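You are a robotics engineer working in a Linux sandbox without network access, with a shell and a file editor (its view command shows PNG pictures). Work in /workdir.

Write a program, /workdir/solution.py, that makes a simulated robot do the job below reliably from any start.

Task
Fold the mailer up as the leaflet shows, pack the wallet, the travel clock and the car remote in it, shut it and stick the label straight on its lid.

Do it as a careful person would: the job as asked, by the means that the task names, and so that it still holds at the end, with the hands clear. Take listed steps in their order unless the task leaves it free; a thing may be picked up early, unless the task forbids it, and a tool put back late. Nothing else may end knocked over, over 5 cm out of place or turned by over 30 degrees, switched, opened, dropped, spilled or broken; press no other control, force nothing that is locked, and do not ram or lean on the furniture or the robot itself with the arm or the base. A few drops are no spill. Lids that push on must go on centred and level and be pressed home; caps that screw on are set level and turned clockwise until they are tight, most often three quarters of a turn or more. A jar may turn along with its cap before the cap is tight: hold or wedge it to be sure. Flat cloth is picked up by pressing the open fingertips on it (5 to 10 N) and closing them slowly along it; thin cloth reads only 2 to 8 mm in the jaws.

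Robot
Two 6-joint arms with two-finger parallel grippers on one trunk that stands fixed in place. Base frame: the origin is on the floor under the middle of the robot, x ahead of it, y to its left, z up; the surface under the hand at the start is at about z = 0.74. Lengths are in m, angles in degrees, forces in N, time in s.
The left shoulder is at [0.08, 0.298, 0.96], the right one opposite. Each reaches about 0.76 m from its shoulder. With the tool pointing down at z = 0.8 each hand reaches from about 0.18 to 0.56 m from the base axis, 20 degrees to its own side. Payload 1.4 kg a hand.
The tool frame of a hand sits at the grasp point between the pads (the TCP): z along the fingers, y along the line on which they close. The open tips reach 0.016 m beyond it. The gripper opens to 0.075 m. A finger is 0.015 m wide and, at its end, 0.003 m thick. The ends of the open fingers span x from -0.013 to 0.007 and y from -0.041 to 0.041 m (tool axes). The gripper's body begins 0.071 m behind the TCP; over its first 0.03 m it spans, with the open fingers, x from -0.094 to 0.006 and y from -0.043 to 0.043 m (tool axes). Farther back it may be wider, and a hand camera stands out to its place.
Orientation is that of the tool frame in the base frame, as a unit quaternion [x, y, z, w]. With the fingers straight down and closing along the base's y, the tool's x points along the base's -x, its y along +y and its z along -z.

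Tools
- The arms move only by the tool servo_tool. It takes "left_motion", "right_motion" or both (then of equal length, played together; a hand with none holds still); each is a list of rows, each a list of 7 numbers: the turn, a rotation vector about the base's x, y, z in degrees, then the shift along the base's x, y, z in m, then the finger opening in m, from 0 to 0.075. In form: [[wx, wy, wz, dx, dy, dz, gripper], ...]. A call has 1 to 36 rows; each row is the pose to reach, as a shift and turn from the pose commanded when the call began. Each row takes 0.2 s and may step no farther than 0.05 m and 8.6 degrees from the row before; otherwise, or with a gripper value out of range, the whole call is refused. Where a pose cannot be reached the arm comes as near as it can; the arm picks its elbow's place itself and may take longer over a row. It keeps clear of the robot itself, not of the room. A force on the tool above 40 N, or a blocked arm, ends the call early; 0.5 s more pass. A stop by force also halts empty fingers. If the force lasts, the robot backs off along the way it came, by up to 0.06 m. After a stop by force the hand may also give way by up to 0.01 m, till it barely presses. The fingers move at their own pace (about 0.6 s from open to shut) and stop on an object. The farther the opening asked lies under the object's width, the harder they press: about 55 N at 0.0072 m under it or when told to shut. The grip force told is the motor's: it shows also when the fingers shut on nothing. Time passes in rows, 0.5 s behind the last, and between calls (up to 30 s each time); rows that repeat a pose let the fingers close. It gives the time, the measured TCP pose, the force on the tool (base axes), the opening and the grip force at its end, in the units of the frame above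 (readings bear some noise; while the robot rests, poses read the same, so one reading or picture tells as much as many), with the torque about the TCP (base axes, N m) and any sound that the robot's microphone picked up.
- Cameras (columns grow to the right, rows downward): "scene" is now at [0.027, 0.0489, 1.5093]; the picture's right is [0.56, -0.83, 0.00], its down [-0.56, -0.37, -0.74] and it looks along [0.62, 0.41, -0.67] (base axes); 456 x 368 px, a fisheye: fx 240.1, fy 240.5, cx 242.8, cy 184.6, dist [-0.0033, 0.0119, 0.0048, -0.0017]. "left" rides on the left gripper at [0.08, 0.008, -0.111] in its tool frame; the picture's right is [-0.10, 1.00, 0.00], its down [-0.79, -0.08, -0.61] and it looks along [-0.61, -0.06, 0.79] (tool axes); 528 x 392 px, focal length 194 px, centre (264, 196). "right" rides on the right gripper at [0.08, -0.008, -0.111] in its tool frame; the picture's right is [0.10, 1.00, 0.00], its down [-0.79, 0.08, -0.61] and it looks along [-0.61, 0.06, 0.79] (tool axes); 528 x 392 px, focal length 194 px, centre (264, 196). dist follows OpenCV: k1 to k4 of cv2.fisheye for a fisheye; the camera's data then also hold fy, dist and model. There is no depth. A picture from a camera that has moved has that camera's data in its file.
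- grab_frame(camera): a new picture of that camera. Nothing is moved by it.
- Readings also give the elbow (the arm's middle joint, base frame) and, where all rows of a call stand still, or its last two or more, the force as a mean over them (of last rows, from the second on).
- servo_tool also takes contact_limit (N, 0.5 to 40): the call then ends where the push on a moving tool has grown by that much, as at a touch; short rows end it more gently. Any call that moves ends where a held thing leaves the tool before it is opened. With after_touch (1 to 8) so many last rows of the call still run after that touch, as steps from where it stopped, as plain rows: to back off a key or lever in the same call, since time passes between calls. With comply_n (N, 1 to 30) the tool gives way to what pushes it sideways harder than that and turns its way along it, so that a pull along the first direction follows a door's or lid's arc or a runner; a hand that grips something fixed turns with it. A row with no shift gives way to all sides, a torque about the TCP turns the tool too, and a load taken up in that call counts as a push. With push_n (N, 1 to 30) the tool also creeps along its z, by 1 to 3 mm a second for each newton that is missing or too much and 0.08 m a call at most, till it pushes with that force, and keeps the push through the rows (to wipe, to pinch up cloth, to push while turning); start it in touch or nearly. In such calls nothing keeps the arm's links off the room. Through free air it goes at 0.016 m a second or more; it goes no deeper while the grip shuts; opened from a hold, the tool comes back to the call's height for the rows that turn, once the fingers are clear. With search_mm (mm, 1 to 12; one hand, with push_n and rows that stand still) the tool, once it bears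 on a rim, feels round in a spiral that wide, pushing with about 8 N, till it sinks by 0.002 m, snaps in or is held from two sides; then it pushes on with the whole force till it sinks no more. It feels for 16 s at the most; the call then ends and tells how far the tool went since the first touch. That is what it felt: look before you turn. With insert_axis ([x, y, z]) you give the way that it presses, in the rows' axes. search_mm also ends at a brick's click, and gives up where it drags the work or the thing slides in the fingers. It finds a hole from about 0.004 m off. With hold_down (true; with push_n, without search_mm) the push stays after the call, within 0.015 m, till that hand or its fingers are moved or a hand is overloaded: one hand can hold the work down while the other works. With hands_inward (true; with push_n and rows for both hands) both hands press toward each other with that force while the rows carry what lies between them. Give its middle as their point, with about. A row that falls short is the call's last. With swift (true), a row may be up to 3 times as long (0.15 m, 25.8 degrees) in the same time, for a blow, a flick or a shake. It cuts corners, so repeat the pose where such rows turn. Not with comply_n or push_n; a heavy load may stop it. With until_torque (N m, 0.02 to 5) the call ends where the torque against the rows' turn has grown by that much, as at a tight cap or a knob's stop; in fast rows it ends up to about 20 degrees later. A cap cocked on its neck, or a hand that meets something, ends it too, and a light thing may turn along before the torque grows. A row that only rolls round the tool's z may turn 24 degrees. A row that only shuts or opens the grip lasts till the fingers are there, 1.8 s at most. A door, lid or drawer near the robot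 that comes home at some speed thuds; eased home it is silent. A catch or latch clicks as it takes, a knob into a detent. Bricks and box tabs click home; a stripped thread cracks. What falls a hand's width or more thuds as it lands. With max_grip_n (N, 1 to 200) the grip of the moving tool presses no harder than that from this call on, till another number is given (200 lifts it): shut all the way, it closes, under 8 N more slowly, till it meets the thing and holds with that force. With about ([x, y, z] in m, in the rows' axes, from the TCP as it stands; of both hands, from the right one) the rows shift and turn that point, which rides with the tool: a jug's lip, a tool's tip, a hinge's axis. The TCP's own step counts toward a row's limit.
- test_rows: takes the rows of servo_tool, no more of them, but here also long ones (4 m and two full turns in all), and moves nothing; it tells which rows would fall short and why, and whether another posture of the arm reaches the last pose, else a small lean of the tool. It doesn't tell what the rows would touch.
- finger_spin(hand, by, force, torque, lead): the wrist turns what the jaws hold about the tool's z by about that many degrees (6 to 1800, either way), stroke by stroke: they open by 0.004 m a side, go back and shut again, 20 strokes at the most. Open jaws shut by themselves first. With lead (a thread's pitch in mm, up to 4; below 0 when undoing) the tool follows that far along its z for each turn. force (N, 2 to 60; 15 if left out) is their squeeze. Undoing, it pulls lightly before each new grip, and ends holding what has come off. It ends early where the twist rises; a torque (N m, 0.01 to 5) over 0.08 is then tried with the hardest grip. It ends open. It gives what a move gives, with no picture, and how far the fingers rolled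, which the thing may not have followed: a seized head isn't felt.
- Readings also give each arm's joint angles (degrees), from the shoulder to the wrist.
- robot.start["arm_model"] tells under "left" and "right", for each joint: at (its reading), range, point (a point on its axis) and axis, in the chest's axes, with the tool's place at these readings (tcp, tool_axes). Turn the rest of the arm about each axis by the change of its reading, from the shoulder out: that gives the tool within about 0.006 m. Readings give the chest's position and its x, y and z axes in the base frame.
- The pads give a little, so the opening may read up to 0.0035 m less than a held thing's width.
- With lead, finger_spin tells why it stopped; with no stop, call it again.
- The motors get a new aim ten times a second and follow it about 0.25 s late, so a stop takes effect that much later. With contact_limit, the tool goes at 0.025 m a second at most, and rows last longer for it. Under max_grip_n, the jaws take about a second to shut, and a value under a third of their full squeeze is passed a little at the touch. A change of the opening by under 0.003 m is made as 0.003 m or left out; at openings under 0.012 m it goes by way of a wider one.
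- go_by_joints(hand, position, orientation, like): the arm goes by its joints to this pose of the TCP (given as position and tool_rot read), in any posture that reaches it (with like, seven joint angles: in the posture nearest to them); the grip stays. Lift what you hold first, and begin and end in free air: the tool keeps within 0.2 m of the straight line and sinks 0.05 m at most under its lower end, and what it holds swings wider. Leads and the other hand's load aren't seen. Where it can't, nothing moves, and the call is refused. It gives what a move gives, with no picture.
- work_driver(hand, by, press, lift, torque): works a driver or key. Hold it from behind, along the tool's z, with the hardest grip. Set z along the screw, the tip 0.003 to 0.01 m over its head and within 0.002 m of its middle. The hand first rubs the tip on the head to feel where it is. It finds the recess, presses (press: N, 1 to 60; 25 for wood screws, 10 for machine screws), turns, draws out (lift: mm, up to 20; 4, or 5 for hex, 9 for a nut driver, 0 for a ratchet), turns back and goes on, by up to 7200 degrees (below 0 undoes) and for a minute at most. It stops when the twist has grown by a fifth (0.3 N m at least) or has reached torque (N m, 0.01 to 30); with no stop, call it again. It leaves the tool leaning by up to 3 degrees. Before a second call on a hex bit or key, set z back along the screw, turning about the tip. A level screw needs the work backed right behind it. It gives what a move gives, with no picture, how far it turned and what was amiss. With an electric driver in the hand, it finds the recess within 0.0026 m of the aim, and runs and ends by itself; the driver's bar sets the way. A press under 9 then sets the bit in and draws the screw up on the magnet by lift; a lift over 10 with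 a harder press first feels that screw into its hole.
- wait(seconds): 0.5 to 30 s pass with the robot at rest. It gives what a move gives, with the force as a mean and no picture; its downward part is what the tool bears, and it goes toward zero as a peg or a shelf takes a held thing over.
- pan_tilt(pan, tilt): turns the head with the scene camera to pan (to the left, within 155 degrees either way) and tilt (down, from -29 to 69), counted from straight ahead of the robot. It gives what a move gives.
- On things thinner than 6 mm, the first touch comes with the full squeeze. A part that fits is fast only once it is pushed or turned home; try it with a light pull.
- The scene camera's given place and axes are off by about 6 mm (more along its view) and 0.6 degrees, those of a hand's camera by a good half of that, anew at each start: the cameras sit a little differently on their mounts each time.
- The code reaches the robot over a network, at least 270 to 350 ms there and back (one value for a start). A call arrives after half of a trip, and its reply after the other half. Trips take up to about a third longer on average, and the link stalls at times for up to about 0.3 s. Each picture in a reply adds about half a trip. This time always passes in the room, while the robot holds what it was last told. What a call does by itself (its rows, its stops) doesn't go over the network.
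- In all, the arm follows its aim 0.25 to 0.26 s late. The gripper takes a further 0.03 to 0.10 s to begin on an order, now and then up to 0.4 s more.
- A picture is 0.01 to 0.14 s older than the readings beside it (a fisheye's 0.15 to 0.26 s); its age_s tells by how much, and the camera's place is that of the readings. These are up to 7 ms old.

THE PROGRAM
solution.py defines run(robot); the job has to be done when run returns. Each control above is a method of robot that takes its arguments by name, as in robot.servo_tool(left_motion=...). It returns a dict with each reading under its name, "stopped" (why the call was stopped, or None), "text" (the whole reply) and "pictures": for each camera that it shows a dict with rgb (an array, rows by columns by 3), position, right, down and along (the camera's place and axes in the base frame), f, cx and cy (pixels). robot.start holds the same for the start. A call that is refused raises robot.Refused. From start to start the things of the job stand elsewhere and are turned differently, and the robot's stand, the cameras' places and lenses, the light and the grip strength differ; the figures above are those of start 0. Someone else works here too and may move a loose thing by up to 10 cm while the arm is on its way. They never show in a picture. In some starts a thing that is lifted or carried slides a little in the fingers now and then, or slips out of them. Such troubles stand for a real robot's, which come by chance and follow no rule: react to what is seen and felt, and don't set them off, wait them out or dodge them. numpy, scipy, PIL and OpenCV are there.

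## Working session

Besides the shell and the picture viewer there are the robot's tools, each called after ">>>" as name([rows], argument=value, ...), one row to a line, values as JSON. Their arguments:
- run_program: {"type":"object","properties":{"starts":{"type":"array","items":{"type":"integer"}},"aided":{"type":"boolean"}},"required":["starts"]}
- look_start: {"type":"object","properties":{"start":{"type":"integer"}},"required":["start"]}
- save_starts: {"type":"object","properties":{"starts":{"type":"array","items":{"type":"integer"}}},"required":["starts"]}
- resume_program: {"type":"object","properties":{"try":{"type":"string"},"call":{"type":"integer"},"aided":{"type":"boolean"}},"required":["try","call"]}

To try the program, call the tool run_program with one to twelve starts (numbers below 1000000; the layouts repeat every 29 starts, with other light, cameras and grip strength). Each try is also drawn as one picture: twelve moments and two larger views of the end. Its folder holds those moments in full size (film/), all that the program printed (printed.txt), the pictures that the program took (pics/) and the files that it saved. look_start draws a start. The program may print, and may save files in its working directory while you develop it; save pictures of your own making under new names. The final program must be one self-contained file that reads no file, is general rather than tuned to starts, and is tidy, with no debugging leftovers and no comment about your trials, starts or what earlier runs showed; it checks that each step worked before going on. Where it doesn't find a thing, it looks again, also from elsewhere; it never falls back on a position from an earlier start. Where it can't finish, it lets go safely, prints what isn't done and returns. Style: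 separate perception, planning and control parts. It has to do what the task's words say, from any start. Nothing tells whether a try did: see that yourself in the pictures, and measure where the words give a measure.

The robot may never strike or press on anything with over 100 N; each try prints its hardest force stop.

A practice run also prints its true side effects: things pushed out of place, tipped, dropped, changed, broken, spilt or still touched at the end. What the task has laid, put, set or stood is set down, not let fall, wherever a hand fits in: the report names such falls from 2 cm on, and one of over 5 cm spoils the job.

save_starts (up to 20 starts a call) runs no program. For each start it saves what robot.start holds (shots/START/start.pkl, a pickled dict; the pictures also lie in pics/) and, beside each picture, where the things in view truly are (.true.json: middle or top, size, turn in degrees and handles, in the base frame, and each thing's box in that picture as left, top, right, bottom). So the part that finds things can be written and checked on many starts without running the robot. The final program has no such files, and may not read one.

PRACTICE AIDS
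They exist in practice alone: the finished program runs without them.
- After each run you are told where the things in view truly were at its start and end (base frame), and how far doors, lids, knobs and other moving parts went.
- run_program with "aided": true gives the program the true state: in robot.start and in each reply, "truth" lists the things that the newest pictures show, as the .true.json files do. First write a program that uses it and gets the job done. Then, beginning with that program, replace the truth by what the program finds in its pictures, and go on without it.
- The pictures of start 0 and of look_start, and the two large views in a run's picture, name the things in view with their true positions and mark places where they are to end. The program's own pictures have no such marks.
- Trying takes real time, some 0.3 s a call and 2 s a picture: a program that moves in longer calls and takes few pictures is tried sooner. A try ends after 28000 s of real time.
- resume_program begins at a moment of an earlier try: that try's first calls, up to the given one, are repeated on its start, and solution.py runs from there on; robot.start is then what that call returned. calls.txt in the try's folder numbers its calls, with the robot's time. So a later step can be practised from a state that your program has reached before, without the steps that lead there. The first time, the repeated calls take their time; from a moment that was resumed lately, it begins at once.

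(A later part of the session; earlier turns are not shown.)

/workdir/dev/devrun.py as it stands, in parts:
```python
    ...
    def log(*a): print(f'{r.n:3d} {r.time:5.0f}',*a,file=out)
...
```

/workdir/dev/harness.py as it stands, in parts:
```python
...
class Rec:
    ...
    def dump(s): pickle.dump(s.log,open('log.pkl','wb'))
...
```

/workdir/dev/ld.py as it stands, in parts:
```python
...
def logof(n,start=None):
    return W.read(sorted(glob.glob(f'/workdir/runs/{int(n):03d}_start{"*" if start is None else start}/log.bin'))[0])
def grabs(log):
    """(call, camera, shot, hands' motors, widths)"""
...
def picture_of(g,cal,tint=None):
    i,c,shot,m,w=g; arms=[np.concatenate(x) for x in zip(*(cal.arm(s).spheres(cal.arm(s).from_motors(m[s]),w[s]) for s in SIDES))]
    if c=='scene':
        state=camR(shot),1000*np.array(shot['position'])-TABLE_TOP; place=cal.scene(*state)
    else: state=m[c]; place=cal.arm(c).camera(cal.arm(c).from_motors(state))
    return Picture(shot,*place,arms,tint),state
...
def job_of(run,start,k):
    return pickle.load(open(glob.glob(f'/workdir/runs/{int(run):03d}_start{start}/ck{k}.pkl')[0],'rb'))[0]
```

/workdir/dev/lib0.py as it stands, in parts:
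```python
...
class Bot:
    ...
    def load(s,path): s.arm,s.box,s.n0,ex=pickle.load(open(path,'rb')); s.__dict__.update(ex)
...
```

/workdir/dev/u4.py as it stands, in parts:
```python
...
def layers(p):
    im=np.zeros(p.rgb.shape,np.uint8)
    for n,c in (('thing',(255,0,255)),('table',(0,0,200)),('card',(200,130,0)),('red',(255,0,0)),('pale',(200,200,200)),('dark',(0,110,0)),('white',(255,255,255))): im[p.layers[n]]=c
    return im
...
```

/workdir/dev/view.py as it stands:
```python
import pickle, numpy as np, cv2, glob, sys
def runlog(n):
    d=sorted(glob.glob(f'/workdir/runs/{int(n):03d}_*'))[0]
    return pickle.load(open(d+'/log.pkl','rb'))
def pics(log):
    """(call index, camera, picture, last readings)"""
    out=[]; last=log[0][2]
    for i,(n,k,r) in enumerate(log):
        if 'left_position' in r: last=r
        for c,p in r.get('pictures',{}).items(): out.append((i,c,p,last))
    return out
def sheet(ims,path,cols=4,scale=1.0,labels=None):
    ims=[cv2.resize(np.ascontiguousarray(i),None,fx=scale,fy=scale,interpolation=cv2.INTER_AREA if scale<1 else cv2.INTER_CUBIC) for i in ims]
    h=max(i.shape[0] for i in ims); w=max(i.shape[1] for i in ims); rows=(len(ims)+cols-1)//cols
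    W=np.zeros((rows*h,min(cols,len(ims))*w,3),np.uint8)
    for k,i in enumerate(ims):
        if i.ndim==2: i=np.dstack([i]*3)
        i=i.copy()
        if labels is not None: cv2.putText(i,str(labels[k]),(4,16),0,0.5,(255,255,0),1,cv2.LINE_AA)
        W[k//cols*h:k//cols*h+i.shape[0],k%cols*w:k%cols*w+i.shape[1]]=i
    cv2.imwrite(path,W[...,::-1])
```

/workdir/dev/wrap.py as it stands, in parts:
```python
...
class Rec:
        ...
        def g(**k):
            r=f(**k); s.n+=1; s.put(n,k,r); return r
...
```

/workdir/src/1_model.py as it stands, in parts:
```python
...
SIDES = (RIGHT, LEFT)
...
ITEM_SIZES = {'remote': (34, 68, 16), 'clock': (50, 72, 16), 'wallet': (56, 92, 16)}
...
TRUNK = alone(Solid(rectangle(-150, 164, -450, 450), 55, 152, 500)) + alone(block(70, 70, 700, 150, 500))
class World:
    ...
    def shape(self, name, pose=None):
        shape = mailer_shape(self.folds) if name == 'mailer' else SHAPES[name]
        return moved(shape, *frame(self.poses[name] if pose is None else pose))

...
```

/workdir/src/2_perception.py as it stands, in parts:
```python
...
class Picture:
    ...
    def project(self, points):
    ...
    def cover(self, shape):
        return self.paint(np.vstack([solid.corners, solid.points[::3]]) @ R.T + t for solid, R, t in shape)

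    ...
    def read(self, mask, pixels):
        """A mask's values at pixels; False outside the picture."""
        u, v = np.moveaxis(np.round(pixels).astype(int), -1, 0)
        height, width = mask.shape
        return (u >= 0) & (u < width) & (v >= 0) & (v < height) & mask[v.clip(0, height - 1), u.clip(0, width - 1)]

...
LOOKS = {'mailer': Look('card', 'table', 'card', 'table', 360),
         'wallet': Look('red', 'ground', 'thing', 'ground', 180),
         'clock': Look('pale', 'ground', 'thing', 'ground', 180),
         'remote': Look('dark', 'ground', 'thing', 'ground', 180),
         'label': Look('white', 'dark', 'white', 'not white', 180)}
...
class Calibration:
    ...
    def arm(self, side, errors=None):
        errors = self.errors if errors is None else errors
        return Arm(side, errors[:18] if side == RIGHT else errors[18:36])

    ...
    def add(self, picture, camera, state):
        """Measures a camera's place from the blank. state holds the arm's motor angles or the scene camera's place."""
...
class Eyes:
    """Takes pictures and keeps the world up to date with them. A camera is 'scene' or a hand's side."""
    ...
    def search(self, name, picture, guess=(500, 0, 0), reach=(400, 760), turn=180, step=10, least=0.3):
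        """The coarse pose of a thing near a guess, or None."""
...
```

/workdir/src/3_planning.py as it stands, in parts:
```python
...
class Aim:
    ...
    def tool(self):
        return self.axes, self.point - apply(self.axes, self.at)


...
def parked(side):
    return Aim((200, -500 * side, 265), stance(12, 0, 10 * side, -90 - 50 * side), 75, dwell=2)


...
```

```bash
cd /workdir; cat dev/ld.py; cat dev/devrun.py 2>/dev/null | head -150; ls dev; cat runs/118_start15/dev.txt | tail -40
```

```text
import sys,glob,pickle,time; sys.path.insert(0,'/workdir/dev')
for _f in sorted(glob.glob('/workdir/src/[0-9]*.py')): exec(compile(open(_f).read(),_f,'exec'))
np.set_printoptions(suppress=True,precision=2,linewidth=200)
from view import sheet, runlog, pics
from util import camR, truth, load
def overlay(p,shape,scale=2,col=(255,255,0),im=None):
    if im is None: im=cv2.resize(np.clip(p.rgb,0,255).astype(np.uint8),None,fx=scale,fy=scale,interpolation=cv2.INTER_CUBIC)
    o,l,u,n=p.silhouette(shape)
    for a in u: cv2.circle(im,tuple((((a+.5)*scale-.5)*8).astype(int)),5,col,-1,cv2.LINE_AA,3)
    return im
NOARMS=(np.zeros((0,3)),np.zeros(0))
import wrap as W
def logof(n,start=None):
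    return W.read(sorted(glob.glob(f'/workdir/runs/{int(n):03d}_start{"*" if start is None else start}/log.bin'))[0])
def grabs(log):
    """(call, camera, shot, hands' motors, widths)"""
    H={s:Hand(s) for s in SIDES}; out=[]
    for i,n,k,r in log:
        if n=='mark': continue
        if 'left_position' in r:
            for h in H.values(): h.read(r)
        if n=='grab_frame':
            c=k['camera']; out.append((i,{'left':LEFT,'right':RIGHT}.get(c,c),r['pictures'][c],{s:H[s].motors for s in SIDES},{s:H[s].width for s in SIDES}))
    return out
def picture_of(g,cal,tint=None):
    i,c,shot,m,w=g; arms=[np.concatenate(x) for x in zip(*(cal.arm(s).spheres(cal.arm(s).from_motors(m[s]),w[s]) for s in SIDES))]
    if c=='scene':
        state=camR(shot),1000*np.array(shot['position'])-TABLE_TOP; place=cal.scene(*state)
    else: state=m[c]; place=cal.arm(c).camera(cal.arm(c).from_motors(state))
    return Picture(shot,*place,arms,tint),state
def alltruth(s):
    return {n:np.array([1000*t['centre'][0],1000*t['centre'][1],t['yaw']]) for n,t in truth(s%29).items() if 'yaw' in t and 'centre' in t}
import types
_m=types.ModuleType('sol'); _m.__dict__.update(globals()); sys.modules['sol']=_m
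def job_of(run,start,k):
    return pickle.load(open(glob.glob(f'/workdir/runs/{int(run):03d}_start{start}/ck{k}.pkl')[0],'rb'))[0]
"""dev run: logs, compares vision with the truth, may put the truth in its place, checkpoints"""
import os,traceback
TN={'mailer front wall':'front','mailer back wall':'back','mailer lid':'lid','mailer tuck flap':'tuck'}
for _s in('left','right'): TN.update({f'mailer {_s} outer wall':f'{_s} outer',f'mailer {_s} wall top':f'{_s} top',f'mailer {_s} inner wall':f'{_s} inner',f'mailer {_s} lid wing':f'{_s} wing',f'mailer {_s} back ear':f'{_s} back ear',f'mailer {_s} front ear':f'{_s} front ear'})
TI={'wallet':'wallet','clock':'travel clock','remote':'car remote','label':'label','mailer':'mailer'}
def short(n): return ''.join(w[0] for w in n.split()) if ' ' in n else n[:2]
Aim.stay=0; Rig.gentle=set()
def devrun(robot,upto=99,aid=True,ck=None,k=None,after=None,replan=False,patience=3):
    r=W.Rec(robot); out=open('dev.txt','w',buffering=1); S={'G':None,'k':0}
    def log(*a): print(f'{r.n:3d} {r.time:5.0f}',*a,file=out)
    r.log=log
    if ck:
        job,S=pickle.load(open(ck,'rb')); job.rig.robot=r; job.planner.pinch=getattr(job.planner,'pinch',(0,90)); job.planner.stages=work_stages(job.planner.pinch or (0,90)); r.n=S['n']; S['k']=S['k'] if k is None else k; replan and job.planner.plan_places()
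    else: job=Job(r)
    def tp(n):
        t=r.truth.get(TI[n])
        if not t: return None
        p=np.array([1000*t['centre'][0],1000*t['centre'][1],t['yaw']-90*(n in ITEM_SIZES)])
        if S['G'] is not None:
            a,b=S['G']; p=np.r_[to_world(a,to_local(b,p*[1,1,0]))[:2],p[2]+a[2]-b[2]]
        return p
    def tf(since): return {TN[n]:t['now'] for n,t in r.truth.items() if n in TN and t['at']>=since}
    def fs(F): return ' '.join(f'{short(n)}={v:.0f}' for n,v in F.items() if abs(v)>2.5 and not (job.folds[n]==90 and abs(v-90)<6.5 and ' ' in n and 'wing' not in n))
    def track(self,pictures,scans,least):
        before=(job.poses['mailer'].copy(),dict(job.folds),set(job.world.loose)); t0=time.process_time(); ok=TRACK(self,pictures,scans,least); F=tf(r.n-2); P=tp('mailer')
        r.mark('look',dict(before=before,scans={k:list(v) for k,v in scans.items()},pose=P,folds=F,got=(job.poses['mailer'],dict(job.folds)),holds=list(job.holds),places=[(p.axes,p.origin,p.tint) for p in pictures],arms=[np.concatenate(x) for x in zip(*(h.spheres() for h in job.hands.values()))],table=job.world.table))
        if P is None: log('look',ok,job.poses['mailer'].round(),f'sh {self.share:.2f}',fs(job.folds)); return ok
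        d=pose_change(P,job.poses['mailer']); bad={n:job.folds[n]-v for n,v in F.items() if abs(job.folds[n]-v)>4}
        log('look',list(scans),P.round(),'moved',pose_change(before[0],P).round(),'true',fs(F),'| est',fs({n:job.folds[n] for n in {*scans,*job.world.loose} if n not in F}),'| err',d.round(1),fs(bad),f'sh {self.share:.2f} {time.process_time()-t0:.1f}s','' if ok else 'LOST')
        if aid:
            if np.abs(d*[1,1,2]).max()>3: job.poses['mailer']=P
            job.folds.update({n:F[n] for n in bad}); ok=True
        CK(); return ok
    def CK():
        S['n']=r.n; job.rig.robot=None; st=job.planner.stages; job.planner.stages=None; pickle.dump((job,S),open(f'cl{r.n}.pkl','wb')); job.rig.robot=r; job.planner.stages=st
    job.__class__.CK=staticmethod(CK)
    def close(self,name,side):
        b=job.poses[name]; ok=CLOSE(self,name,side); P=tp(name)
        if P is not None:
            e=lambda p:(lambda d:np.r_[d[:2],wrap(d[2],180)].round(1))(pose_change(P,p)); log('close',name,ok,round(float(self.score),2),'scene err',e(b),'err',e(job.poses[name]))
        return ok
    TRACK,CLOSE=Eyes.track_mailer,Eyes.close_up; Eyes.track_mailer=track; Eyes.close_up=close
    def traced(cls,name,f=lambda *a:a):
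        g=getattr(cls,name)
        def h(self,*a,**k):
            log('>',name,*f(*a)); return g(self,*a,**k)
        setattr(cls,name,h)
    traced(Worker,'back_off'); traced(Preparer,'put_aside',lambda n,s:[n]); traced(Preparer,'carry',lambda n,s,a:[n,s,a[1].point.round(),'w',round(job.hands[s].width,1)]); traced(Planner,'raking'); traced(Planner,'drag_stroke',lambda ro:[ro[0].round(),ro[-1].round()])
    SIB,FSL=Eyes.sees_in_box,Eyes.find_stuck_label
    def rel(n):
        L,M=r.truth.get(TI[n]),r.truth['mailer']
        if L and r.n-L['at']<4: return to_local(np.array([1000*M['centre'][0],1000*M['centre'][1],M['yaw']]),np.array(L['centre'])*1000-TABLE_TOP).round(1),round(wrap(L['yaw']-M['yaw'],180)),'tilt',L.get('tilt'),L.get('foot_top_z')
        return ('unseen',)
    def sib(self,n): ok=SIB(self,n); log('in box',n,ok,round(float(self.score),2),*rel(n)); return ok
    def fsl(self,g): x=FSL(self,g); log('label',None if x is None else pose_change(g,x).round(1),round(float(self.score),2),*rel('label')); return x
    Eyes.sees_in_box,Eyes.find_stuck_label=sib,fsl
    TRIM=Rig.trim; BO=Worker.back_off; S.setdefault('bo',0)
    def trim(self,side,d,**k):
        h=self.hands[side]; a=(d@h.miss()).round(1); f=np.linalg.norm(h.aim.force); t=fs(tf(r.n)); TRIM(self,side,d,**k); log('   trim',a,'>',(d@h.miss()).round(1),f'F {f:.1f}>{np.linalg.norm(h.aim.force):.1f}',t,'>',fs(tf(r.n)))
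    Rig.trim=trim
    def attempt(self,step,*a):
        try: step(*a); return True
        except Trouble as e:
            log('   INTERRUPTED',e); S['bo']+=1
            if S['bo']>patience: raise RuntimeError('too many interruptions')
            self.back_off(); return False
    Worker.attempt=attempt
    steps=job.steps(); res='OK'
    try:
        for k in range(S['k'],min(upto,len(steps))):
            title,f=steps[k]; S.update(k=k,n=r.n); job.rig.robot=None; pickle.dump((job,S),open(f'ck{k}.pkl','wb')); job.rig.robot=r; log('==',k,title)
            job.insist(f)
            if k==1:
                T=tp('mailer'); log('cal',job.eyes.misfits.round(1),job.eyes.calibration.errors.round(1),len(job.eyes.calibration.placings))
                if T is not None: S['G']=(job.poses['mailer'].copy(),T); log('gauge',pose_change(T,job.poses['mailer']).round(1))
            if k==2: log('places',job.planner.pinch,{k:tuple(map(int,v)) for k,v in job.planner.places.items()})
        if after: after(job,r,log)
    except Exception as e:
        res=f'FAIL {title}: {e!r}'; log(res,traceback.format_exc() if not isinstance(e,Trouble) else '')
    try: job.back_off(); job.eyes.pictures('scene',*SIDES); log('end',' '.join(f'{short(n)}={v:.0f}' for n,v in tf(r.n-2).items()),*rel('label')); job.park()
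    except Exception as e: log('park',repr(e))
    print(res,round(r.time)); log('END',res)

def snap(job,r,log,tag,side=None,cams=('scene',)):
    job.eyes.pictures(*cams); F={TN[n]:t['now'] for n,t in r.truth.items() if n in TN and t['at']>=r.n-len(cams)+1}; tab=''
    if side and job.folds[part(side,'outer')]!=90 and all(part(side,n) in F for n in('outer','top','inner')):
        o,t,i=(F[part(side,n)] for n in('outer','top','inner')); tab='tab '+str(([98,1.5]+72*cs(o)+6*cs(o+t)+73*cs(o+t+i)).round(1))
    log(tag,' '.join(f'{short(n)}={v:.0f}' for n,v in F.items() if abs(v)>2.5 and not(job.folds[n]==90 and ' ' in n and 'wing' not in n)),tab,*(() if side is None else ('miss',(job.hands[side].miss()@frame(job.poses['mailer'])[0]).round(1),'w',round(job.hands[side].width,1),r.last[NAME[side]+'_gripper_force'],r.last[NAME[side]+'_contact_force'])))
__pycache__
cal96.pkl
calls.py
clear.py
d1.py
d2.py
devrun.py
dry.py
ear.py
ed.py
flatfit.py
geo.py
harness.py
items.py
k1.py
k2.py
kin.py
l1.py
l2.py
l3.py
l4.py
l5.py
ld.py
lib0.py
lib1.py
lib2.py
lib3.py
lib4.py
lib5.py
lib6.py
lim.py
looks.py
m1.txt
m2.txt
mk.sh
mock.py
multi.py
opt.py
out.sh
p4.pkl
p4b.pkl
places.py
pp.py
r.sh
res.sh
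s066.py
s_left.py
scan.py
sheet.py
show.py
t1.py
t10.py
t11.py
t12.py
t13.py
t14.py
t15.py
t16.py
t17.py
t18.py
t19.py
t2.py
t20.py
t21.py
t22.py
t23.py
t24.py
t25.py
t3.py
t4.py
t5.py
t6.py
t7.py
t8.py
t9.py
u1.py
u2.py
u3.py
u4.py
u5.py
u6.py
u7.py
util.py
view.py
worlds
wrap.py
x_peel.py
615  1469 look [] [422.  33. -90.] moved [-0. -1.  0.] true  | est fr=90 ba=90 | err [-0.2  0.5 -0.2] rt=6 ri=-5 sh 0.75 0.1s 
616  1469 in box remote False 0.0 [ 372. -205.    8.] -13 tilt 0 [0.74, 0.756]
629  1494 close remote False 0.0 scene err [   6.  1054.1  -11.9] err [   6.  1054.1  -11.9]
641  1512 close remote False 0.0 scene err [   3.3 1049.3  -12.3] err [   3.3 1049.3  -12.3]
653  1530 close remote False 0.0 scene err [   3.3 1049.4  -12. ] err [   3.3 1049.4  -12. ]
657  1538 close remote False 0.0 scene err [   6.9 1097.5  -15.8] err [   6.9 1097.5  -15.8]
666  1552 close remote False 0.0 scene err [   6.1 1096.6  -16. ] err [   6.1 1096.6  -16. ]
667  1556    INTERRUPTED the remote cannot be taken up
667  1556 > back_off
672  1566 look [] [422.  33. -90.] moved [ 0. -1.  0.] true  | est fr=90 ba=90 | err [-0.1  0.2 -0.4] rt=6 ri=-5 sh 0.74 0.1s 
673  1566 in box remote False 0.0 [ 372. -205.    8.] -13 tilt 0 [0.74, 0.756]
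673  1566    INTERRUPTED the remote does not get into the box
673  1566 FAIL pack the remote: RuntimeError('too many interruptions') Traceback (most recent call last):
  File "solution.py", line 2401, in attempt
    try: step(*a); return True
         ~~~~^^^^
  File "solution.py", line 2256, in pack
    self.until(lambda: name not in self.poses, put_in, check, f'the {name} does not get into the box', 6)
    ~~~~~~~~~~^^^^^^^^^^^^^^^^^^^^^^^^^^^^^^^^^^^^^^^^^^^^^^^^^^^^^^^^^^^^^^^^^^^^^^^^^^^^^^^^^^^^^^^^^^^
  File "solution.py", line 1941, in until
    raise Trouble(failure)
sol.Trouble: the remote does not get into the box

During handling of the above exception, another exception occurred:

Traceback (most recent call last):
  File "solution.py", line 2411, in devrun
    job.insist(f)
    ~~~~~~~~~~^^^
  File "solution.py", line 1928, in insist
    if not self.attempt(step):
           ~~~~~~~~~~~~^^^^^^
  File "solution.py", line 2404, in attempt
    if S['bo']>patience: raise RuntimeError('too many interruptions')
                         ^^^^^^^^^^^^^^^^^^^^^^^^^^^^^^^^^^^^^^^^^^^^
RuntimeError: too many interruptions

673  1566 > back_off
676  1566 end ro=90 rt=84 ri=95 rbe=89 lo=90 lt=91 li=89 lbe=89 lw=1 rw=0 [299.  85.  75.] 5 tilt 0 [0.815, 0.816]
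678  1579 END FAIL pack the remote: RuntimeError('too many interruptions')
```

```bash
cd /workdir; grep -n -v "close remote False" runs/118_start15/dev.txt | sed -n 1,75p | cut -c1-200; cat dev/wrap.py | head -60; cat dev/items.py | head -40
```

```text
1:  2     2 == 0 find the things
2:  8    14 == 1 measure the arms
3: 61   112 cal [0.2 1.  0.8 2.6 1.1 2.  1.  0.9 1.6 0.7 0.8 2.  1.3 1.5 1.1 2.1 3.1 0.2] [ 0.   0.2 -0.4  2.4  1.1 -0.4 -0.4 -0.1  0.   5.4 -1.5 -0.8 -0.1 -0.8  0.   5.8  2.2 -2.7  0.1  0.4  0.1  0.5
4: 61   112 gauge [-2.6 -0.5  0.2]
5: 61   112 == 2 lay the blank straight
6: 63   112 > put_aside wallet
7: 66   126 close wallet True 0.8 scene err [-0.6  0.7  0.6] err [-1.2 -1.1 -0.3]
8: 68   134 > carry wallet -1 [235. 203.   9.] w 48.9
9: 72   145 > put_aside wallet
10: 75   150 close wallet True 0.8 scene err [-1.   1.2  0. ] err [-1.4 -0.9 -0.7]
11: 77   157 > carry wallet -1 [233. 203.   9.] w 48.9
12: 81   168 > put_aside wallet
13: 84   173 close wallet True 0.81 scene err [-1.7  1.   0.5] err [-1.4 -0.9 -0.3]
14: 86   180 > carry wallet -1 [230. 203.   9.] w 48.9
15: 90   191 > put_aside wallet
16: 91   191 > raking wallet
17: 93   197 close wallet True 0.6 scene err [-0.8  1.2 -1. ] err [ 0.1  0.1 -1.3]
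18: 98   212 close wallet True 0.78 scene err [-0.3  1.7  0.4] err [0.5 2.7 0.3]
19:100   219 > carry wallet -1 [426. 432.   7.] w 49.1
20:104   232 > drag_stroke [343.   7. -93.] [395.  55. -98.]
21:112   254 look [] [398.  56. -98.] moved [3. 1. 0.] true  | est  | err [1.2 0.7 0.1]  sh 0.96 0.1s 
22:112   254 places (0, 90) {'prise': (395, 55, -98), 'front': (395, 55, -98), 'back': (395, 55, -98), 'walls': (395, 75, -74), 'right': (380, 75, -82), 'left': (380, 15, -98), 'pack': (425, 35, -90),
23:112   254 == 3 raise the inner walls
24:128   286 look [] [398.  56. -98.] moved [-1. -1. -0.] true  | est  | err [-0.4  0.4  0.1]  sh 0.96 0.1s 
25:139   324 look ['right inner'] [398.  56. -98.] moved [ 0. -0. -0.] true ri=47 | est  | err [0.6 0.5 0.2]  sh 0.95 0.1s 
26:150   363 look ['left inner'] [398.  56. -98.] moved [-1. -1. -0.] true ri=47 li=47 | est  | err [0.7 0.6 0.1]  sh 0.95 0.1s 
27:150   363 == 4 break the long creases
28:166   394 look [] [398.  56. -98.] moved [-1. -1. -0.] true ri=47 li=47 | est  | err [0.8 0.5 0. ]  sh 0.95 0.1s 
29:181   445 look ['front'] [400.  56. -98.] moved [ 1. -0. -0.] true ri=72 li=54 | est fr=36 | err [ 0.4  1.8 -0. ]  sh 0.84 0.1s 
30:196   500 look ['back'] [400.  57. -98.] moved [-0. -1.  0.] true ri=72 li=54 | est fr=36 ba=28 | err [0.8 2.4 0.1]  sh 0.84 0.1s 
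31:206   526 look [] [395.  74. -74.] moved [ 0. -1.  0.] true ri=72 li=54 | est fr=36 ba=28 | err [1.1 2.2 0.3]  sh 0.86 0.1s 
32:206   526 == 5 raise the long walls
33:209   546    trim [0.5] > [0.5] F 1.3>1.3 ri=72 rbe=-4 li=18 > ri=72 rbe=-4 li=18
34:215   566 look ['back'] [394.  74. -73.] moved [-2. -2.  1.] true ri=72 li=54 | est fr=36 ba=81 li=6 | err [ 0.1  1.3 -0.4]  sh 0.76 0.2s 
35:221   588    trim [8.8] > [5.1] F 3.5>8.0 rfe=-5 ri=72 lfe=-5 fr=138 ba=81 li=7 > rfe=-12 ri=72 lfe=-12 fr=142 ba=81 li=7
36:227   603 look ['front'] [397.  76. -74.] moved [ 3.  1. -1.] true ri=72 li=54 | est fr=85 ba=80 li=7 | err [-0.8  1.  -0.4]  sh 0.78 0.2s 
37:232   614 look [] [395.  77. -74.] moved [-1.  0.  0.] true ri=53 li=54 | est fr=85 ba=80 li=8 | err [ 1.1 -0.2 -0. ]  sh 0.88 0.1s 
38:232   614 == 6 build the right side
39:248   645 look [] [395.  77. -74.] moved [-1.  0.  0.] true ri=53 li=54 | est fr=84 ba=80 li=7 | err [ 0.3  0.6 -0.1]  sh 0.89 0.1s 
40:257   669 look [] [380.  75. -82.] moved [ 0. -0.  0.] true ri=53 fr=90 li=54 ba=79 li=7 | est  | err [-0.2  0.9  0.3]  sh 0.77 0.1s 
41:262   678 look [] [379.  76. -82.] moved [-1.  0. -0.] true ri=53 li=54 | est fr=85 ba=78 li=7 | err [ 0.4  0.1 -0.1]  sh 0.85 0.1s 
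42:267   688 look [] [379.  75. -82.] moved [-0. -1.  0.] true ri=53 ba=89 li=9 | est fr=85 li=53 | err [-0.3 -0.3  0.2]  sh 0.82 0.1s 
43:272   706    trim [-7.6] > [-1.3] F 2.8>0.4 rbe=156 fr=85 ba=88 li=11 > rbe=146 fr=85 ba=88 li=11
44:278   718 look ['right back ear'] [379.  75. -82.] moved [ 0.  0. -0.] true ri=53 rbe=86 ba=88 li=11 | est fr=85 li=52 | err [ 0.1 -1.1  0. ] rbe=-5 sh 0.82 0.2s 
45:283   726 look [] [377.  75. -82.] moved [-2.  1. -0.] true ri=53 rbe=86 li=54 | est fr=85 ba=80 li=7 | err [0.8 0.2 0.1]  sh 0.89 0.1s 
46:289   738 look [] [378.  75. -82.] moved [ 0. -0. -0.] true ri=53 fr=90 ba=80 li=7 | est li=50 rbe=84 | err [-0.5 -1.1  0.3]  sh 0.78 0.1s 
47:295   758    trim [-8.9] > [0.3] F 2.7>0.0 rfe=157 ri=53 rbe=86 fr=90 ba=80 > rfe=143 ri=53 rbe=86 fr=90 ba=80
48:301   768 look ['right front ear'] [378.  75. -82.] moved [ 1.  1. -0.] true rfe=84 ri=53 fr=90 ba=80 li=7 | est li=50 rbe=86 | err [ 0.  -1.4  0.3]  sh 0.81 0.1s 
49:308   790 look ['right outer'] [378.  75. -82.] moved [-0.  1. -0.] true rfe=84 ri=52 fr=90 ba=79 li=7 | est li=50 rbe=86 ro=27 | err [ 0.4 -1.2  0.5]  sh 0.78 0.2s 
50:311   810    STOP stopped in row 28 (right hand): the held thing left the tool; the commanded pose is now the measured one
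51:313   814    STOP stopped in row 5 (right hand): the held thing left the tool; the commanded pose is now the measured one
52:322   852    NOTE heard click
53:331   874 look [] [380.  75. -82.] moved [ 2.  1. -1.] true li=54 | est fr=89 ba=87 li=6 | err [ 0.8 -0.8  0.2] rt=6 ri=-5 sh 0.76 0.1s 
54:331   874 == 7 build the left side
55:347   904 look [] [380.  75. -82.] moved [-1.  1. -0.] true li=54 | est fr=89 ba=88 li=5 | err [ 0.2 -0.6  0.2] rt=6 ri=-5 sh 0.76 0.1s 
56:356   929 look [] [381.  18. -98.] moved [1. 3. 0.] true fr=90 li=54 ba=88 li=5 | est  | err [-0.9 -0.6 -0.5] rt=6 ri=-5 sh 0.80 0.1s 
57:360   946    trim [-2.7] > [-1.6] F 2.8>2.3 fr=89 lbe=149 ba=90 > fr=89 lbe=148 ba=90
58:366   958 look ['left back ear'] [382.  17. -98.] moved [ 2. -0.  1.] true fr=89 li=54 lbe=85 ba=90 li=5 | est  | err [ 1.5  1.9 -0. ] rt=6 ri=-5 sh 0.84 0.2s 
59:371   977    trim [5.] > [1.3] F 2.7>4.1 lfe=131 fr=89 li=54 lbe=85 ba=90 > lfe=137 fr=89 li=54 lbe=85 ba=90 lw=4
60:377   988 look ['left front ear'] [383.  15. -99.] moved [-1. -4. -1.] true lfe=80 fr=89 li=54 ba=90 li=5 | est lbe=85 | err [1.2 2.  0.1] rt=6 ri=-5 lfe=9 sh 0.80 0.2s 
61:386  1024 look ['left outer'] [383.  15. -99.] moved [-1. -2. -0.] true lfe=82 fr=90 li=52 lbe=85 ba=88 | est lo=28 | err [1.4 2.3 0.2] rt=6 ri=-5 lfe=8 sh 0.80 0.2s 
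62:389  1044    STOP stopped in row 28 (left hand): the held thing left the tool; the commanded pose is now the measured one
63:391  1048    STOP stopped in row 5 (left hand): the held thing left the tool; the commanded pose is now the measured one
64:395  1063    NOTE heard click
65:404  1082 look [] [383.  16. -98.] moved [-1. -1.  1.] true  | est fr=89 ba=88 | err [ 0.   0.7 -0.5] rt=6 ri=-5 sh 0.76 0.1s 
66:404  1082 == 8 pack the remote
67:413  1106 look [] [419.  32. -91.] moved [-6. -3. -1.] true fr=91 ba=90 | est  | err [ 0.1 -2.5  0.4] rt=6 ri=-5 sh 0.66 0.1s 
68:418  1116 look [] [422.  33. -90.] moved [3. 3. 1.] true  | est fr=90 ba=89 | err [ 0.4  0.8 -0.3] rt=6 ri=-5 sh 0.71 0.1s 
69:432  1141    INTERRUPTED the remote is not to be seen
70:432  1141 > back_off
71:437  1151 look [] [422.  33. -90.] moved [-0. -1.  0.] true  | est fr=90 ba=90 | err [-0.   0.9 -0.2] rt=6 ri=-5 sh 0.75 0.1s 
72:438  1151 in box remote False 0.0 [ 372. -205.    8.] -13 tilt 0 [0.74, 0.756]
78:492  1242    INTERRUPTED the remote cannot be taken up
79:492  1242 > back_off
80:497  1252 look [] [422.  33. -90.] moved [ 0. -1.  0.] true  | est fr=90 ba=89 | err [-0.   0.7 -0.3] rt=6 ri=-5 sh 0.74 0.1s 
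"""dev harness: logs calls, keeps pictures and truth on disk, checkpoints"""
import pickle, os, time, traceback, gzip
import numpy as np
class Rec:
    def __init__(s,robot):
        s.r=robot; s.start=robot.start; s.Refused=robot.Refused; s.n=0; s.f=open('log.bin','wb'); s.truth={}; s.time=0; s.log=print; s.put('start',{},robot.start)
    def put(s,n,k,r):
        s.time=r.get('time_s',s.time)
        if 'left_position' in r: s.last=r
        for t in r.get('truth',[]): s.truth[t['name']]=dict(t,at=s.n)
        for a in r:
            if 'leant' in a or 'out of reach' in a or a=='heard': s.log('   NOTE',a,r[a])
        if r.get('stopped'): s.log('   STOP',r['stopped'][:110])
        pickle.dump((s.n,n,k,{a:b for a,b in r.items() if a not in('text','arm_model')}),s.f); s.f.flush()
    def mark(s,tag,data): pickle.dump((s.n,'mark',tag,data),s.f); s.f.flush()
    def __getattr__(s,n):
        if n.startswith('__'): raise AttributeError(n)
        f=getattr(s.r,n)
        def g(**k):
            r=f(**k); s.n+=1; s.put(n,k,r); return r
        return g
def read(path):
    out=[]
    with open(path,'rb') as f:
        while True:
            try: out.append(pickle.load(f))
            except (EOFError,pickle.UnpicklingError): return out
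from ld import *
import os
TI={'wallet':'wallet','clock':'travel clock','remote':'car remote'}
def evaluate(d,every=3):
    run,start=os.path.basename(d).split('_start'); ks=sorted(glob.glob(d+'/ck*.pkl'),key=os.path.getmtime)
    if not ks: return
    job=pickle.load(open(ks[-1],'rb'))[0]; cal=job.eyes.calibration; E=job.eyes; L=W.read(d+'/log.bin'); T={i:{t['name']:t for t in r.get('truth',[])} for i,n,k,r in L if n=='grab_frame'}
    if 'feeder' not in job.poses: return
    res={n:([],[]) for n in TI}
    G=[g for g in grabs(L) if g[1]=='scene' and g[3] and T[g[0]]]
    for g in G[:1]+G[1::max(1,len(G)//every)]:
        p,_=picture_of(g,cal)
        for n,tn in TI.items():
            if tn not in T[g[0]]: continue
            t=T[g[0]][tn]; P=np.array([1000*t['centre'][0],1000*t['centre'][1],t['yaw']-90]); cov=p.cover(job.world.shape(n,P))
            hid=1-(p.layers['not card']|p.layers['card'])[cov].mean()
            f=E.search(n,p,least=-1); e=np.linalg.norm(f[:2]-P[:2])
            if hid<0.1: res[n][0].append(f'{E.score:.2f}'+('' if e<20 else f'!{g[0]}'))
            keep=p.layers[LOOKS[n].colour]; p.layers[LOOKS[n].colour]=keep&~(cv2.dilate(np.uint8(cov),np.ones((9,9)))>0)
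            E.search(n,p,least=-1); res[n][1].append(E.score); p.layers[LOOKS[n].colour]=keep
    print(run,start,*[f"| {n[:3]} {' '.join(a)} F{max(b,default=0):.2f}" for n,(a,b) in res.items()])
for d in sys.argv[1:]:
    for x in sorted(glob.glob(f'/workdir/runs/{d}')): evaluate(x)
```

```bash
cd /workdir/dev; cat > i1.py <<'E'
from ld import *
job=job_of(118,15,8); cal=job.eyes.calibration; E=job.eyes
L=logof(118,15); G={g[0]:g for g in grabs(L) if g[1]=='scene'}
ims=[]
for c in sorted(G):
    if 419<=c<=445:
        p,_=picture_of(G[c],cal,E.tints['scene']); f=E.search('remote',p,least=-1); print(c,f.round(),round(float(E.score),2))
        P=np.array([220,-339,-13+0.]); 
        for n,k,r in [(n,k,r) for i,n,k,r in L if i==c and n=='grab_frame']:
            for t in r.get('truth',[]):
                if t['name']=='car remote': P=np.array([1000*t['centre'][0],1000*t['centre'][1],t['yaw']-90]); print(P)
        u=p.project(np.r_[P[:2],8][None])[0].astype(int); 
        if len(ims)<9:
            rgb=np.clip(p.rgb,0,255).astype(np.uint8); lay=np.zeros_like(rgb); lay[p.layers['dark']]=(255,0,0); lay[p.layers['ground']]=(0,0,255); lay[...,1]=255*p.cover(TRUNK)//2
            pad=lambda a:cv2.resize(np.pad(a,((40,40),(40,40),(0,0)))[u[1]:u[1]+80,u[0]:u[0]+80],None,fx=4,fy=4,interpolation=cv2.INTER_NEAREST)
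            ims.append(np.vstack([pad(rgb),pad(lay)]))
print(job.world.table)
cv2.imwrite('/workdir/v/a.png',np.hstack(ims[:4])[...,::-1])
E
python i1.py
```

```text
421 [231. 748. -40.] 0.37
[ 220. -339.  -13.]
424 [231. 748. -40.] 0.37
[ 220. -339.  -13.]
427 [223. 701. -30.] 0.36
[ 220. -339.  -13.]
430 [ 393. -748.  -88.] 0.17
[ 220. -339.  -13.]
435 [520. 764. -40.] 0.66
[ 220. -339.  -13.]
438 [520. 764. -40.] 0.65
[ 220. -339.  -13.]
441 [235. 752. -40.] 0.33
[ 220. -339.  -13.]
444 [235. 752. -40.] 0.31
[ 220. -339.  -13.]
[[ 161.6   820.56]
 [ 181.4  -734.07]
 [ 885.34 -725.1 ]
 [ 865.53  829.52]]
```

View /workdir/v/a.png

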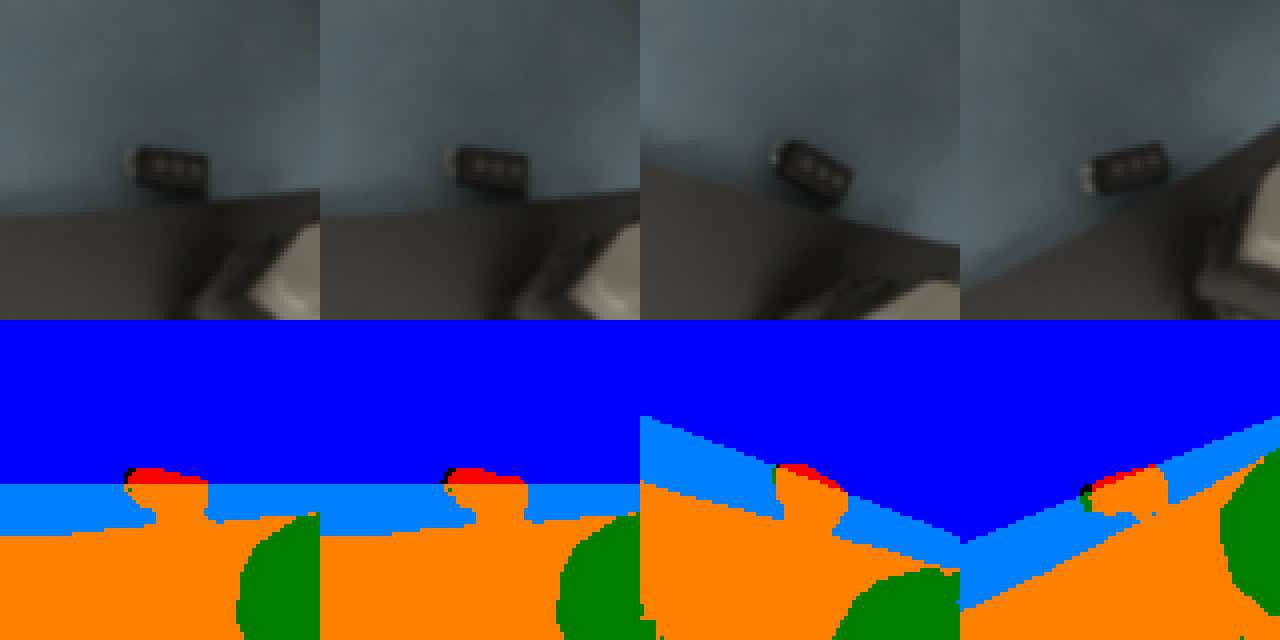

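```bash
cd /workdir/dev; cat > i2.py <<'E'
# collects scene pictures with parked hands and the items' truth
from ld import *
import os
TI={'wallet':'wallet','clock':'travel clock','remote':'car remote'}
out=[]
for d in sorted(glob.glob('/workdir/runs/11[578]_start*')):
    ks=sorted(glob.glob(d+'/ck*.pkl'),key=os.path.getmtime)
    job=pickle.load(open(ks[-1],'rb'))[0]; cal=job.eyes.calibration; L=W.read(d+'/log.bin')
    T={i:{t['name']:t for t in r.get('truth',[])} for i,n,k,r in L if n=='grab_frame'}
    seen=set(); known={}
    for g in grabs(L):
        if g[1]!='scene': continue
        if any(np.linalg.norm(cal.arm(s).tool(g[3][s])[1]-parked(s).tool[1])>60 for s in SIDES): continue
        tr={n:np.array([1000*t['centre'][0],1000*t['centre'][1],t['yaw']-90,1000*t['centre'][2]-740]) for n,tn in TI.items() if (t:=T[g[0]].get(tn))}
        m=T[g[0]].get('mailer'); key=tuple(np.round(np.concatenate([v[:2] for v in tr.values()]+[np.array(m['centre'][:2])*1000 if m else []])/15))+tuple(np.round(g[2]['along'],1))
        if key in seen: continue
        seen.add(key); out.append((os.path.basename(d),g,cal,job.world,job.eyes.tints['scene'],tr,m))
pickle.dump(out,open('/workdir/dev/items.pkl','wb')); print(len(out))
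E
python i2.py
cat > i3.py <<'E'
from ld import *
D=pickle.load(open('/workdir/dev/items.pkl','rb')); res={n:[] for n in ITEM_SIZES}
for name,g,cal,world,tint,tr,m in D[int(sys.argv[1])::int(sys.argv[2])]:
    p,_=picture_of(g,cal,tint); E=Eyes(None,world)
    for n,P in tr.items():
        if m and np.linalg.norm(P[:2]-np.array(m['centre'][:2])*1000)<70 and P[3]>9: continue
        cov=p.cover(world.shape(n,P[:3])); hid=1-(p.layers['not card']|p.layers['card'])[cov].mean()
        f=E.search(n,p,least=-1); e=np.linalg.norm(f[:2]-P[:2]); s=E.score
        keep=p.layers[LOOKS[n].colour]; p.layers[LOOKS[n].colour]=keep&~(cv2.dilate(np.uint8(cov),np.ones((9,9)))>0)
        f2=E.search(n,p,least=-1); res[n].append((s,e,E.score,hid)); p.layers[LOOKS[n].colour]=keep
        if e>20 or s<0.5 or E.score>0.25: print(name,g[0],n,P.round(),f'hid {hid:.2f} s {s:.2f} e {e:.0f} F {E.score:.2f}',f2.round())
for n,a in res.items(): a=np.array(a); print(n,len(a),np.percentile(a[:,0],[0,5,50]),np.percentile(a[:,2],[50,95,100]))
E
(python i3.py 0 2 > /tmp/a0.txt & python i3.py 1 2 > /tmp/a1.txt; wait); cat /tmp/a0.txt /tmp/a1.txt | sort | cut -c1-150
```

```text
207
115_start11 326 remote [ 572. -275. -118.    8.] hid 0.00 s 0.49 e 13 F 0.16 [ 274. -748.  -90.]
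115_start11 7 remote [ 535. -195.  -56.    8.] hid 0.00 s 0.48 e 10 F 0.16 [ 274. -748.  -90.]
115_start11 70 remote [ 535. -195.  -56.    8.] hid 0.00 s 0.48 e 10 F 0.16 [ 274. -748.  -90.]
115_start11 79 remote [ 572. -275. -118.    8.] hid 0.00 s 0.50 e 13 F 0.16 [ 274. -748.  -90.]
115_start18 328 remote [ 237. -195.   25.    8.] hid 0.00 s 0.44 e 2 F 0.24 [358. 578.  20.]
115_start18 7 remote [ 237. -195.   25.    8.] hid 0.00 s 0.46 e 2 F 0.26 [358. 582.  25.]
115_start24 338 remote [ 478. -292.  -60.    8.] hid 0.00 s 0.52 e 22 F 0.21 [ 358. -657.  -90.]
115_start24 7 clock [589. 369.  -4.   8.] hid 0.00 s 0.91 e 9 F 0.25 [563. 131.  88.]
115_start24 75 clock [589. 369.  -4.   8.] hid 0.00 s 0.90 e 9 F 0.25 [563. 131.  88.]
115_start24 83 remote [ 478. -292.  -60.    8.] hid 0.00 s 0.52 e 22 F 0.21 [ 358. -657.  -90.]
117_start10 201 clock [347. 399. -40.   8.] hid 0.00 s 0.90 e 5 F 0.46 [ 433. -558.   50.]
117_start10 201 remote [ 628. -186.   34.    8.] hid 0.00 s 0.28 e 23 F 0.16 [239. 740. -90.]
117_start10 207 clock [347. 399. -40.   8.] hid 0.00 s 0.88 e 6 F 0.50 [ 433. -562.   50.]
117_start10 207 remote [ 628. -186.   34.    8.] hid 0.00 s 0.20 e 978 F 0.20 [207. 696. -30.]
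117_start10 210 clock [347. 399. -40.   8.] hid 0.00 s 0.90 e 7 F 0.34 [ 421. -550.   50.]
117_start10 210 remote [ 628. -186.   34.    8.] hid 0.00 s 0.46 e 7 F 0.37 [ 211. -700.   35.]
117_start10 299 clock [347. 399. -40.   8.] hid 0.00 s 0.93 e 5 F 0.42 [ 429. -558.   50.]
117_start10 386 clock [347. 399. -40.   8.] hid 0.00 s 0.94 e 5 F 0.42 [ 429. -558.   50.]
117_start10 403 clock [347. 399. -40.   8.] hid 0.00 s 0.93 e 5 F 0.42 [ 429. -558.   50.]
117_start10 418 clock [347. 399. -40.   8.] hid 0.00 s 0.92 e 5 F 0.43 [ 433. -558.   50.]
117_start10 68 clock [417. 305. -20.   8.] hid 0.00 s 0.88 e 4 F 0.44 [ 429. -558.   50.]
117_start10 7 clock [417. 305. -20.   8.] hid 0.00 s 0.87 e 4 F 0.45 [ 433. -558.   50.]
117_start10 76 clock [417. 305. -20.   8.] hid 0.00 s 0.88 e 4 F 0.44 [ 429. -558.   50.]
117_start10 85 clock [347. 399. -40.   8.] hid 0.00 s 0.90 e 5 F 0.44 [ 429. -558.   50.]
117_start10 96 clock [347. 399. -40.   8.] hid 0.00 s 0.90 e 5 F 0.45 [ 433. -558.   50.]
117_start27 101 remote [ 470. -297. -240.    8.] hid 0.00 s 0.46 e 6 F 0.17 [ 338. -689.  -88.]
117_start27 206 remote [ 470. -297. -240.    8.] hid 0.00 s 0.46 e 6 F 0.17 [ 338. -689.  -88.]
117_start27 297 remote [ 470. -297. -240.    8.] hid 0.00 s 0.46 e 6 F 0.17 [ 338. -689.  -88.]
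117_start27 377 remote [ 470. -297. -240.    8.] hid 0.00 s 0.46 e 6 F 0.17 [ 338. -689.  -88.]
117_start27 69 remote [ 493. -180. -229.    8.] hid 0.00 s 0.47 e 5 F 0.17 [ 338. -689.  -88.]
117_start27 7 remote [ 663.  -64. -229.    8.] hid 0.00 s 0.48 e 5 F 0.17 [ 338. -689.  -88.]
117_start27 77 remote [ 470. -297. -240.    8.] hid 0.00 s 0.46 e 6 F 0.17 [ 338. -689.  -88.]
117_start27 82 remote [ 470. -297. -240.    8.] hid 0.00 s 0.49 e 2 F 0.17 [ 338. -689.  -88.]
117_start27 90 remote [ 470. -297. -240.    8.] hid 0.00 s 0.45 e 6 F 0.17 [ 338. -689.  -88.]
117_start3 188 clock [271. 347.  42.   8.] hid 0.00 s 0.90 e 11 F 0.27 [ 492. -202.  -68.]
117_start3 188 remote [ 360. -309. -128.    8.] hid 0.00 s 0.69 e 2 F 0.57 [203. 673. -18.]
117_start3 276 remote [ 360. -309. -128.    8.] hid 0.00 s 0.67 e 2 F 0.55 [203. 673. -18.]
117_start3 365 remote [ 360. -309. -128.    8.] hid 0.00 s 0.69 e 2 F 0.60 [203. 673. -18.]
117_start3 7 remote [ 360. -309. -128.    8.] hid 0.00 s 0.68 e 2 F 0.59 [203. 673. -18.]
117_start3 72 remote [ 360. -309. -128.    8.] hid 0.00 s 0.69 e 2 F 0.57 [203. 673. -18.]
117_start3 83 remote [ 360. -309. -128.    8.] hid 0.00 s 0.68 e 2 F 0.58 [203. 673. -18.]
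118_start1 101 clock [488. 375. -50.   8.] hid 0.00 s 0.90 e 4 F 0.26 [575. 146. -75.]
118_start1 101 remote [ 521. -299.  -89.    8.] hid 0.00 s 0.47 e 13 F 0.49 [ 207. -736.    0.]
118_start1 205 clock [488. 375. -50.   8.] hid 0.00 s 0.90 e 4 F 0.26 [ 544. -178.   75.]
118_start1 205 remote [ 521. -299.  -89.    8.] hid 0.00 s 0.46 e 14 F 0.50 [ 207. -736.    0.]
118_start1 292 remote [ 521. -299.  -89.    8.] hid 0.00 s 0.47 e 14 F 0.50 [ 207. -736.    0.]
118_start1 369 remote [ 521. -299.  -89.    8.] hid 0.00 s 0.47 e 14 F 0.55 [ 211. -740.    0.]
118_start1 7 remote [ 411. -285.  -52.    8.] hid 0.00 s 0.58 e 4 F 0.53 [ 211. -744.   10.]
118_start1 72 remote [ 411. -285.  -52.    8.] hid 0.00 s 0.61 e 4 F 0.46 [ 215. -748.   40.]
118_start1 81 remote [ 521. -299.  -89.    8.] hid 0.00 s 0.47 e 13 F 0.50 [ 207. -736.    0.]
118_start1 90 remote [ 521. -299.  -89.    8.] hid 0.00 s 0.47 e 14 F 0.50 [ 207. -736.    0.]
118_start14 104 remote [ 400. -296.  -79.    8.] hid 0.00 s 0.59 e 6 F 0.67 [ 219. -744.   15.]
118_start14 208 clock [ 518.  319. -255.    8.] hid 0.00 s 0.91 e 6 F 0.27 [ 500. -154.  -62.]
118_start14 208 remote [ 400. -296.  -79.    8.] hid 0.00 s 0.60 e 6 F 0.64 [ 215. -736.   18.]
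118_start14 301 remote [ 400. -296.  -79.    8.] hid 0.00 s 0.59 e 6 F 0.62 [ 219. -744.   18.]
118_start14 379 clock [ 518.  319. -255.    8.] hid 0.00 s 0.91 e 6 F 0.26 [674. -24.  38.]
118_start14 379 remote [ 400. -296.  -79.    8.] hid 0.00 s 0.58 e 6 F 0.65 [ 219. -744.   15.]
118_start14 394 clock [ 518.  319. -255.    8.] hid 0.00 s 0.92 e 6 F 0.28 [674. -24.  38.]
118_start14 7 remote [ 400. -296.  -79.    8.] hid 0.00 s 0.59 e 6 F 0.61 [ 215. -736.   18.]
118_start14 81 remote [ 400. -296.  -79.    8.] hid 0.00 s 0.59 e 6 F 0.67 [ 219. -744.   15.]
118_start14 93 remote [ 400. -296.  -79.    8.] hid 0.00 s 0.59 e 6 F 0.65 [ 219. -744.   15.]
118_start15 104 remote [ 220. -339.  -13.    8.] hid 0.00 s 0.32 e 1091 F 0.32 [235. 752. -40.]
118_start15 115 clock [ 315.  443. -214.    8.] hid 0.00 s 0.89 e 4 F 0.26 [563. 162. -78.]
118_start15 115 remote [ 220. -339.  -13.    8.] hid 0.00 s 0.33 e 1091 F 0.33 [235. 752. -40.]
118_start15 121 remote [ 220. -339.  -13.    8.] hid 0.00 s 0.40 e 1043 F 0.40 [223. 704. -30.]
118_start15 235 clock [ 315.  443. -214.    8.] hid 0.00 s 0.90 e 4 F 0.25 [520. -55. -58.]
118_start15 235 remote [ 220. -339.  -13.    8.] hid 0.00 s 0.33 e 1091 F 0.33 [235. 752. -40.]
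118_start15 241 remote [ 220. -339.  -13.    8.] hid 0.00 s 0.38 e 1059 F 0.38 [227. 720. -30.]
118_start15 334 remote [ 220. -339.  -13.    8.] hid 0.00 s 0.35 e 1091 F 0.35 [231. 752. -40.]
118_start15 340 remote [ 220. -339.  -13.    8.] hid 0.00 s 0.39 e 1051 F 0.39 [227. 712. -32.]
118_start15 421 remote [ 220. -339.  -13.    8.] hid 0.00 s 0.37 e 1087 F 0.37 [231. 748. -40.]
118_start15 427 remote [ 220. -339.  -13.    8.] hid 0.00 s 0.36 e 1040 F 0.36 [223. 701. -30.]
118_start15 430 remote [ 220. -339.  -13.    8.] hid 0.00 s 0.17 e 444 F 0.16 [ 706. -744.  -88.]
118_start15 7 remote [ 220. -339.  -13.    8.] hid 0.00 s 0.34 e 1091 F 0.34 [235. 752. -40.]
118_start15 7 wallet [ 241.  212. -192.    8.] hid 0.00 s 0.48 e 3 F 0.16 [ 358. -760.  -88.]
118_start15 90 remote [ 220. -339.  -13.    8.] hid 0.00 s 0.34 e 1087 F 0.34 [231. 748. -40.]
118_start15 90 wallet [ 232.  212. -193.    8.] hid 0.00 s 0.37 e 3 F 0.16 [ 358. -760.  -88.]
118_start15 96 remote [ 220. -339.  -13.    8.] hid 0.00 s 0.31 e 1087 F 0.31 [231. 748. -40.]
118_start19 74 clock [509. 454.  33.   8.] hid 0.00 s 0.91 e 2 F 0.25 [567. 186. -70.]
118_start2 180 remote [ 256. -520.   27.    8.] hid 0.00 s 0.57 e 4 F 0.62 [ 219. -740.   15.]
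118_start2 268 remote [ 256. -520.   27.    8.] hid 0.00 s 0.59 e 4 F 0.68 [ 219. -740.   18.]
118_start2 350 remote [ 256. -520.   27.    8.] hid 0.00 s 0.59 e 4 F 0.52 [ 219. -740.   40.]
118_start2 367 remote [ 290. -547.   14.    8.] hid 0.00 s 0.65 e 5 F 0.62 [ 219. -740.   15.]
118_start2 382 clock [523. 280. -84.   8.] hid 0.00 s 0.93 e 9 F 0.25 [ 547. -131.   68.]
118_start2 7 remote [ 256. -520.   27.    8.] hid 0.00 s 0.61 e 4 F 0.64 [ 219. -740.   18.]
118_start2 75 remote [ 256. -520.   27.    8.] hid 0.00 s 0.57 e 4 F 0.60 [ 219. -740.   15.]
118_start4 273 clock [354. 417. -31.   8.] hid 0.00 s 0.90 e 8 F 0.28 [520. -91.   0.]
118_start4 273 remote [ 463. -301. -240.    8.] hid 0.00 s 0.50 e 7 F 0.17 [ 476. -693.  -88.]
118_start4 354 remote [ 463. -301. -240.    8.] hid 0.00 s 0.49 e 5 F 0.17 [ 476. -693.  -88.]
118_start4 68 remote [ 565. -149. -238.    8.] hid 0.00 s 0.49 e 8 F 0.17 [ 476. -693.  -88.]
118_start4 7 remote [ 625. -164. -238.    8.] hid 0.00 s 0.49 e 3 F 0.17 [ 476. -693.  -88.]
118_start4 76 remote [ 463. -301. -240.    8.] hid 0.00 s 0.50 e 5 F 0.17 [ 476. -693.  -88.]
118_start7 190 clock [438. 455. -93.   8.] hid 0.00 s 0.83 e 7 F 0.25 [ 425.  352. -100.]
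118_start7 7 remote [ 379. -253.  -81.    8.] hid 0.00 s 0.61 e 22 F 0.17 [ 334. -693.  -88.]
118_start7 74 remote [ 379. -253.  -81.    8.] hid 0.00 s 0.60 e 22 F 0.17 [ 334. -693.  -88.]
118_start9 281 clock [590. 444. -75.   8.] hid 0.00 s 0.92 e 9 F 0.28 [ 516. -127.  -10.]
118_start9 7 remote [ 482. -154.   37.    8.] hid 0.00 s 0.50 e 4 F 0.24 [ 310. -601.   -2.]
clock 91 [0.85 0.86 0.9 ] [0.23 0.42 0.5 ]
clock 94 [0.78 0.86 0.9 ] [0.23 0.37 0.46]
remote 78 [0.17 0.33 0.53] [0.21 0.62 0.68]
remote 79 [0.28 0.38 0.54] [0.22 0.63 0.65]
wallet 103 [0.48 0.62 0.67] [0.16 0.17 0.17]
wallet 104 [0.37 0.62 0.67] [0.16 0.17 0.17]
```

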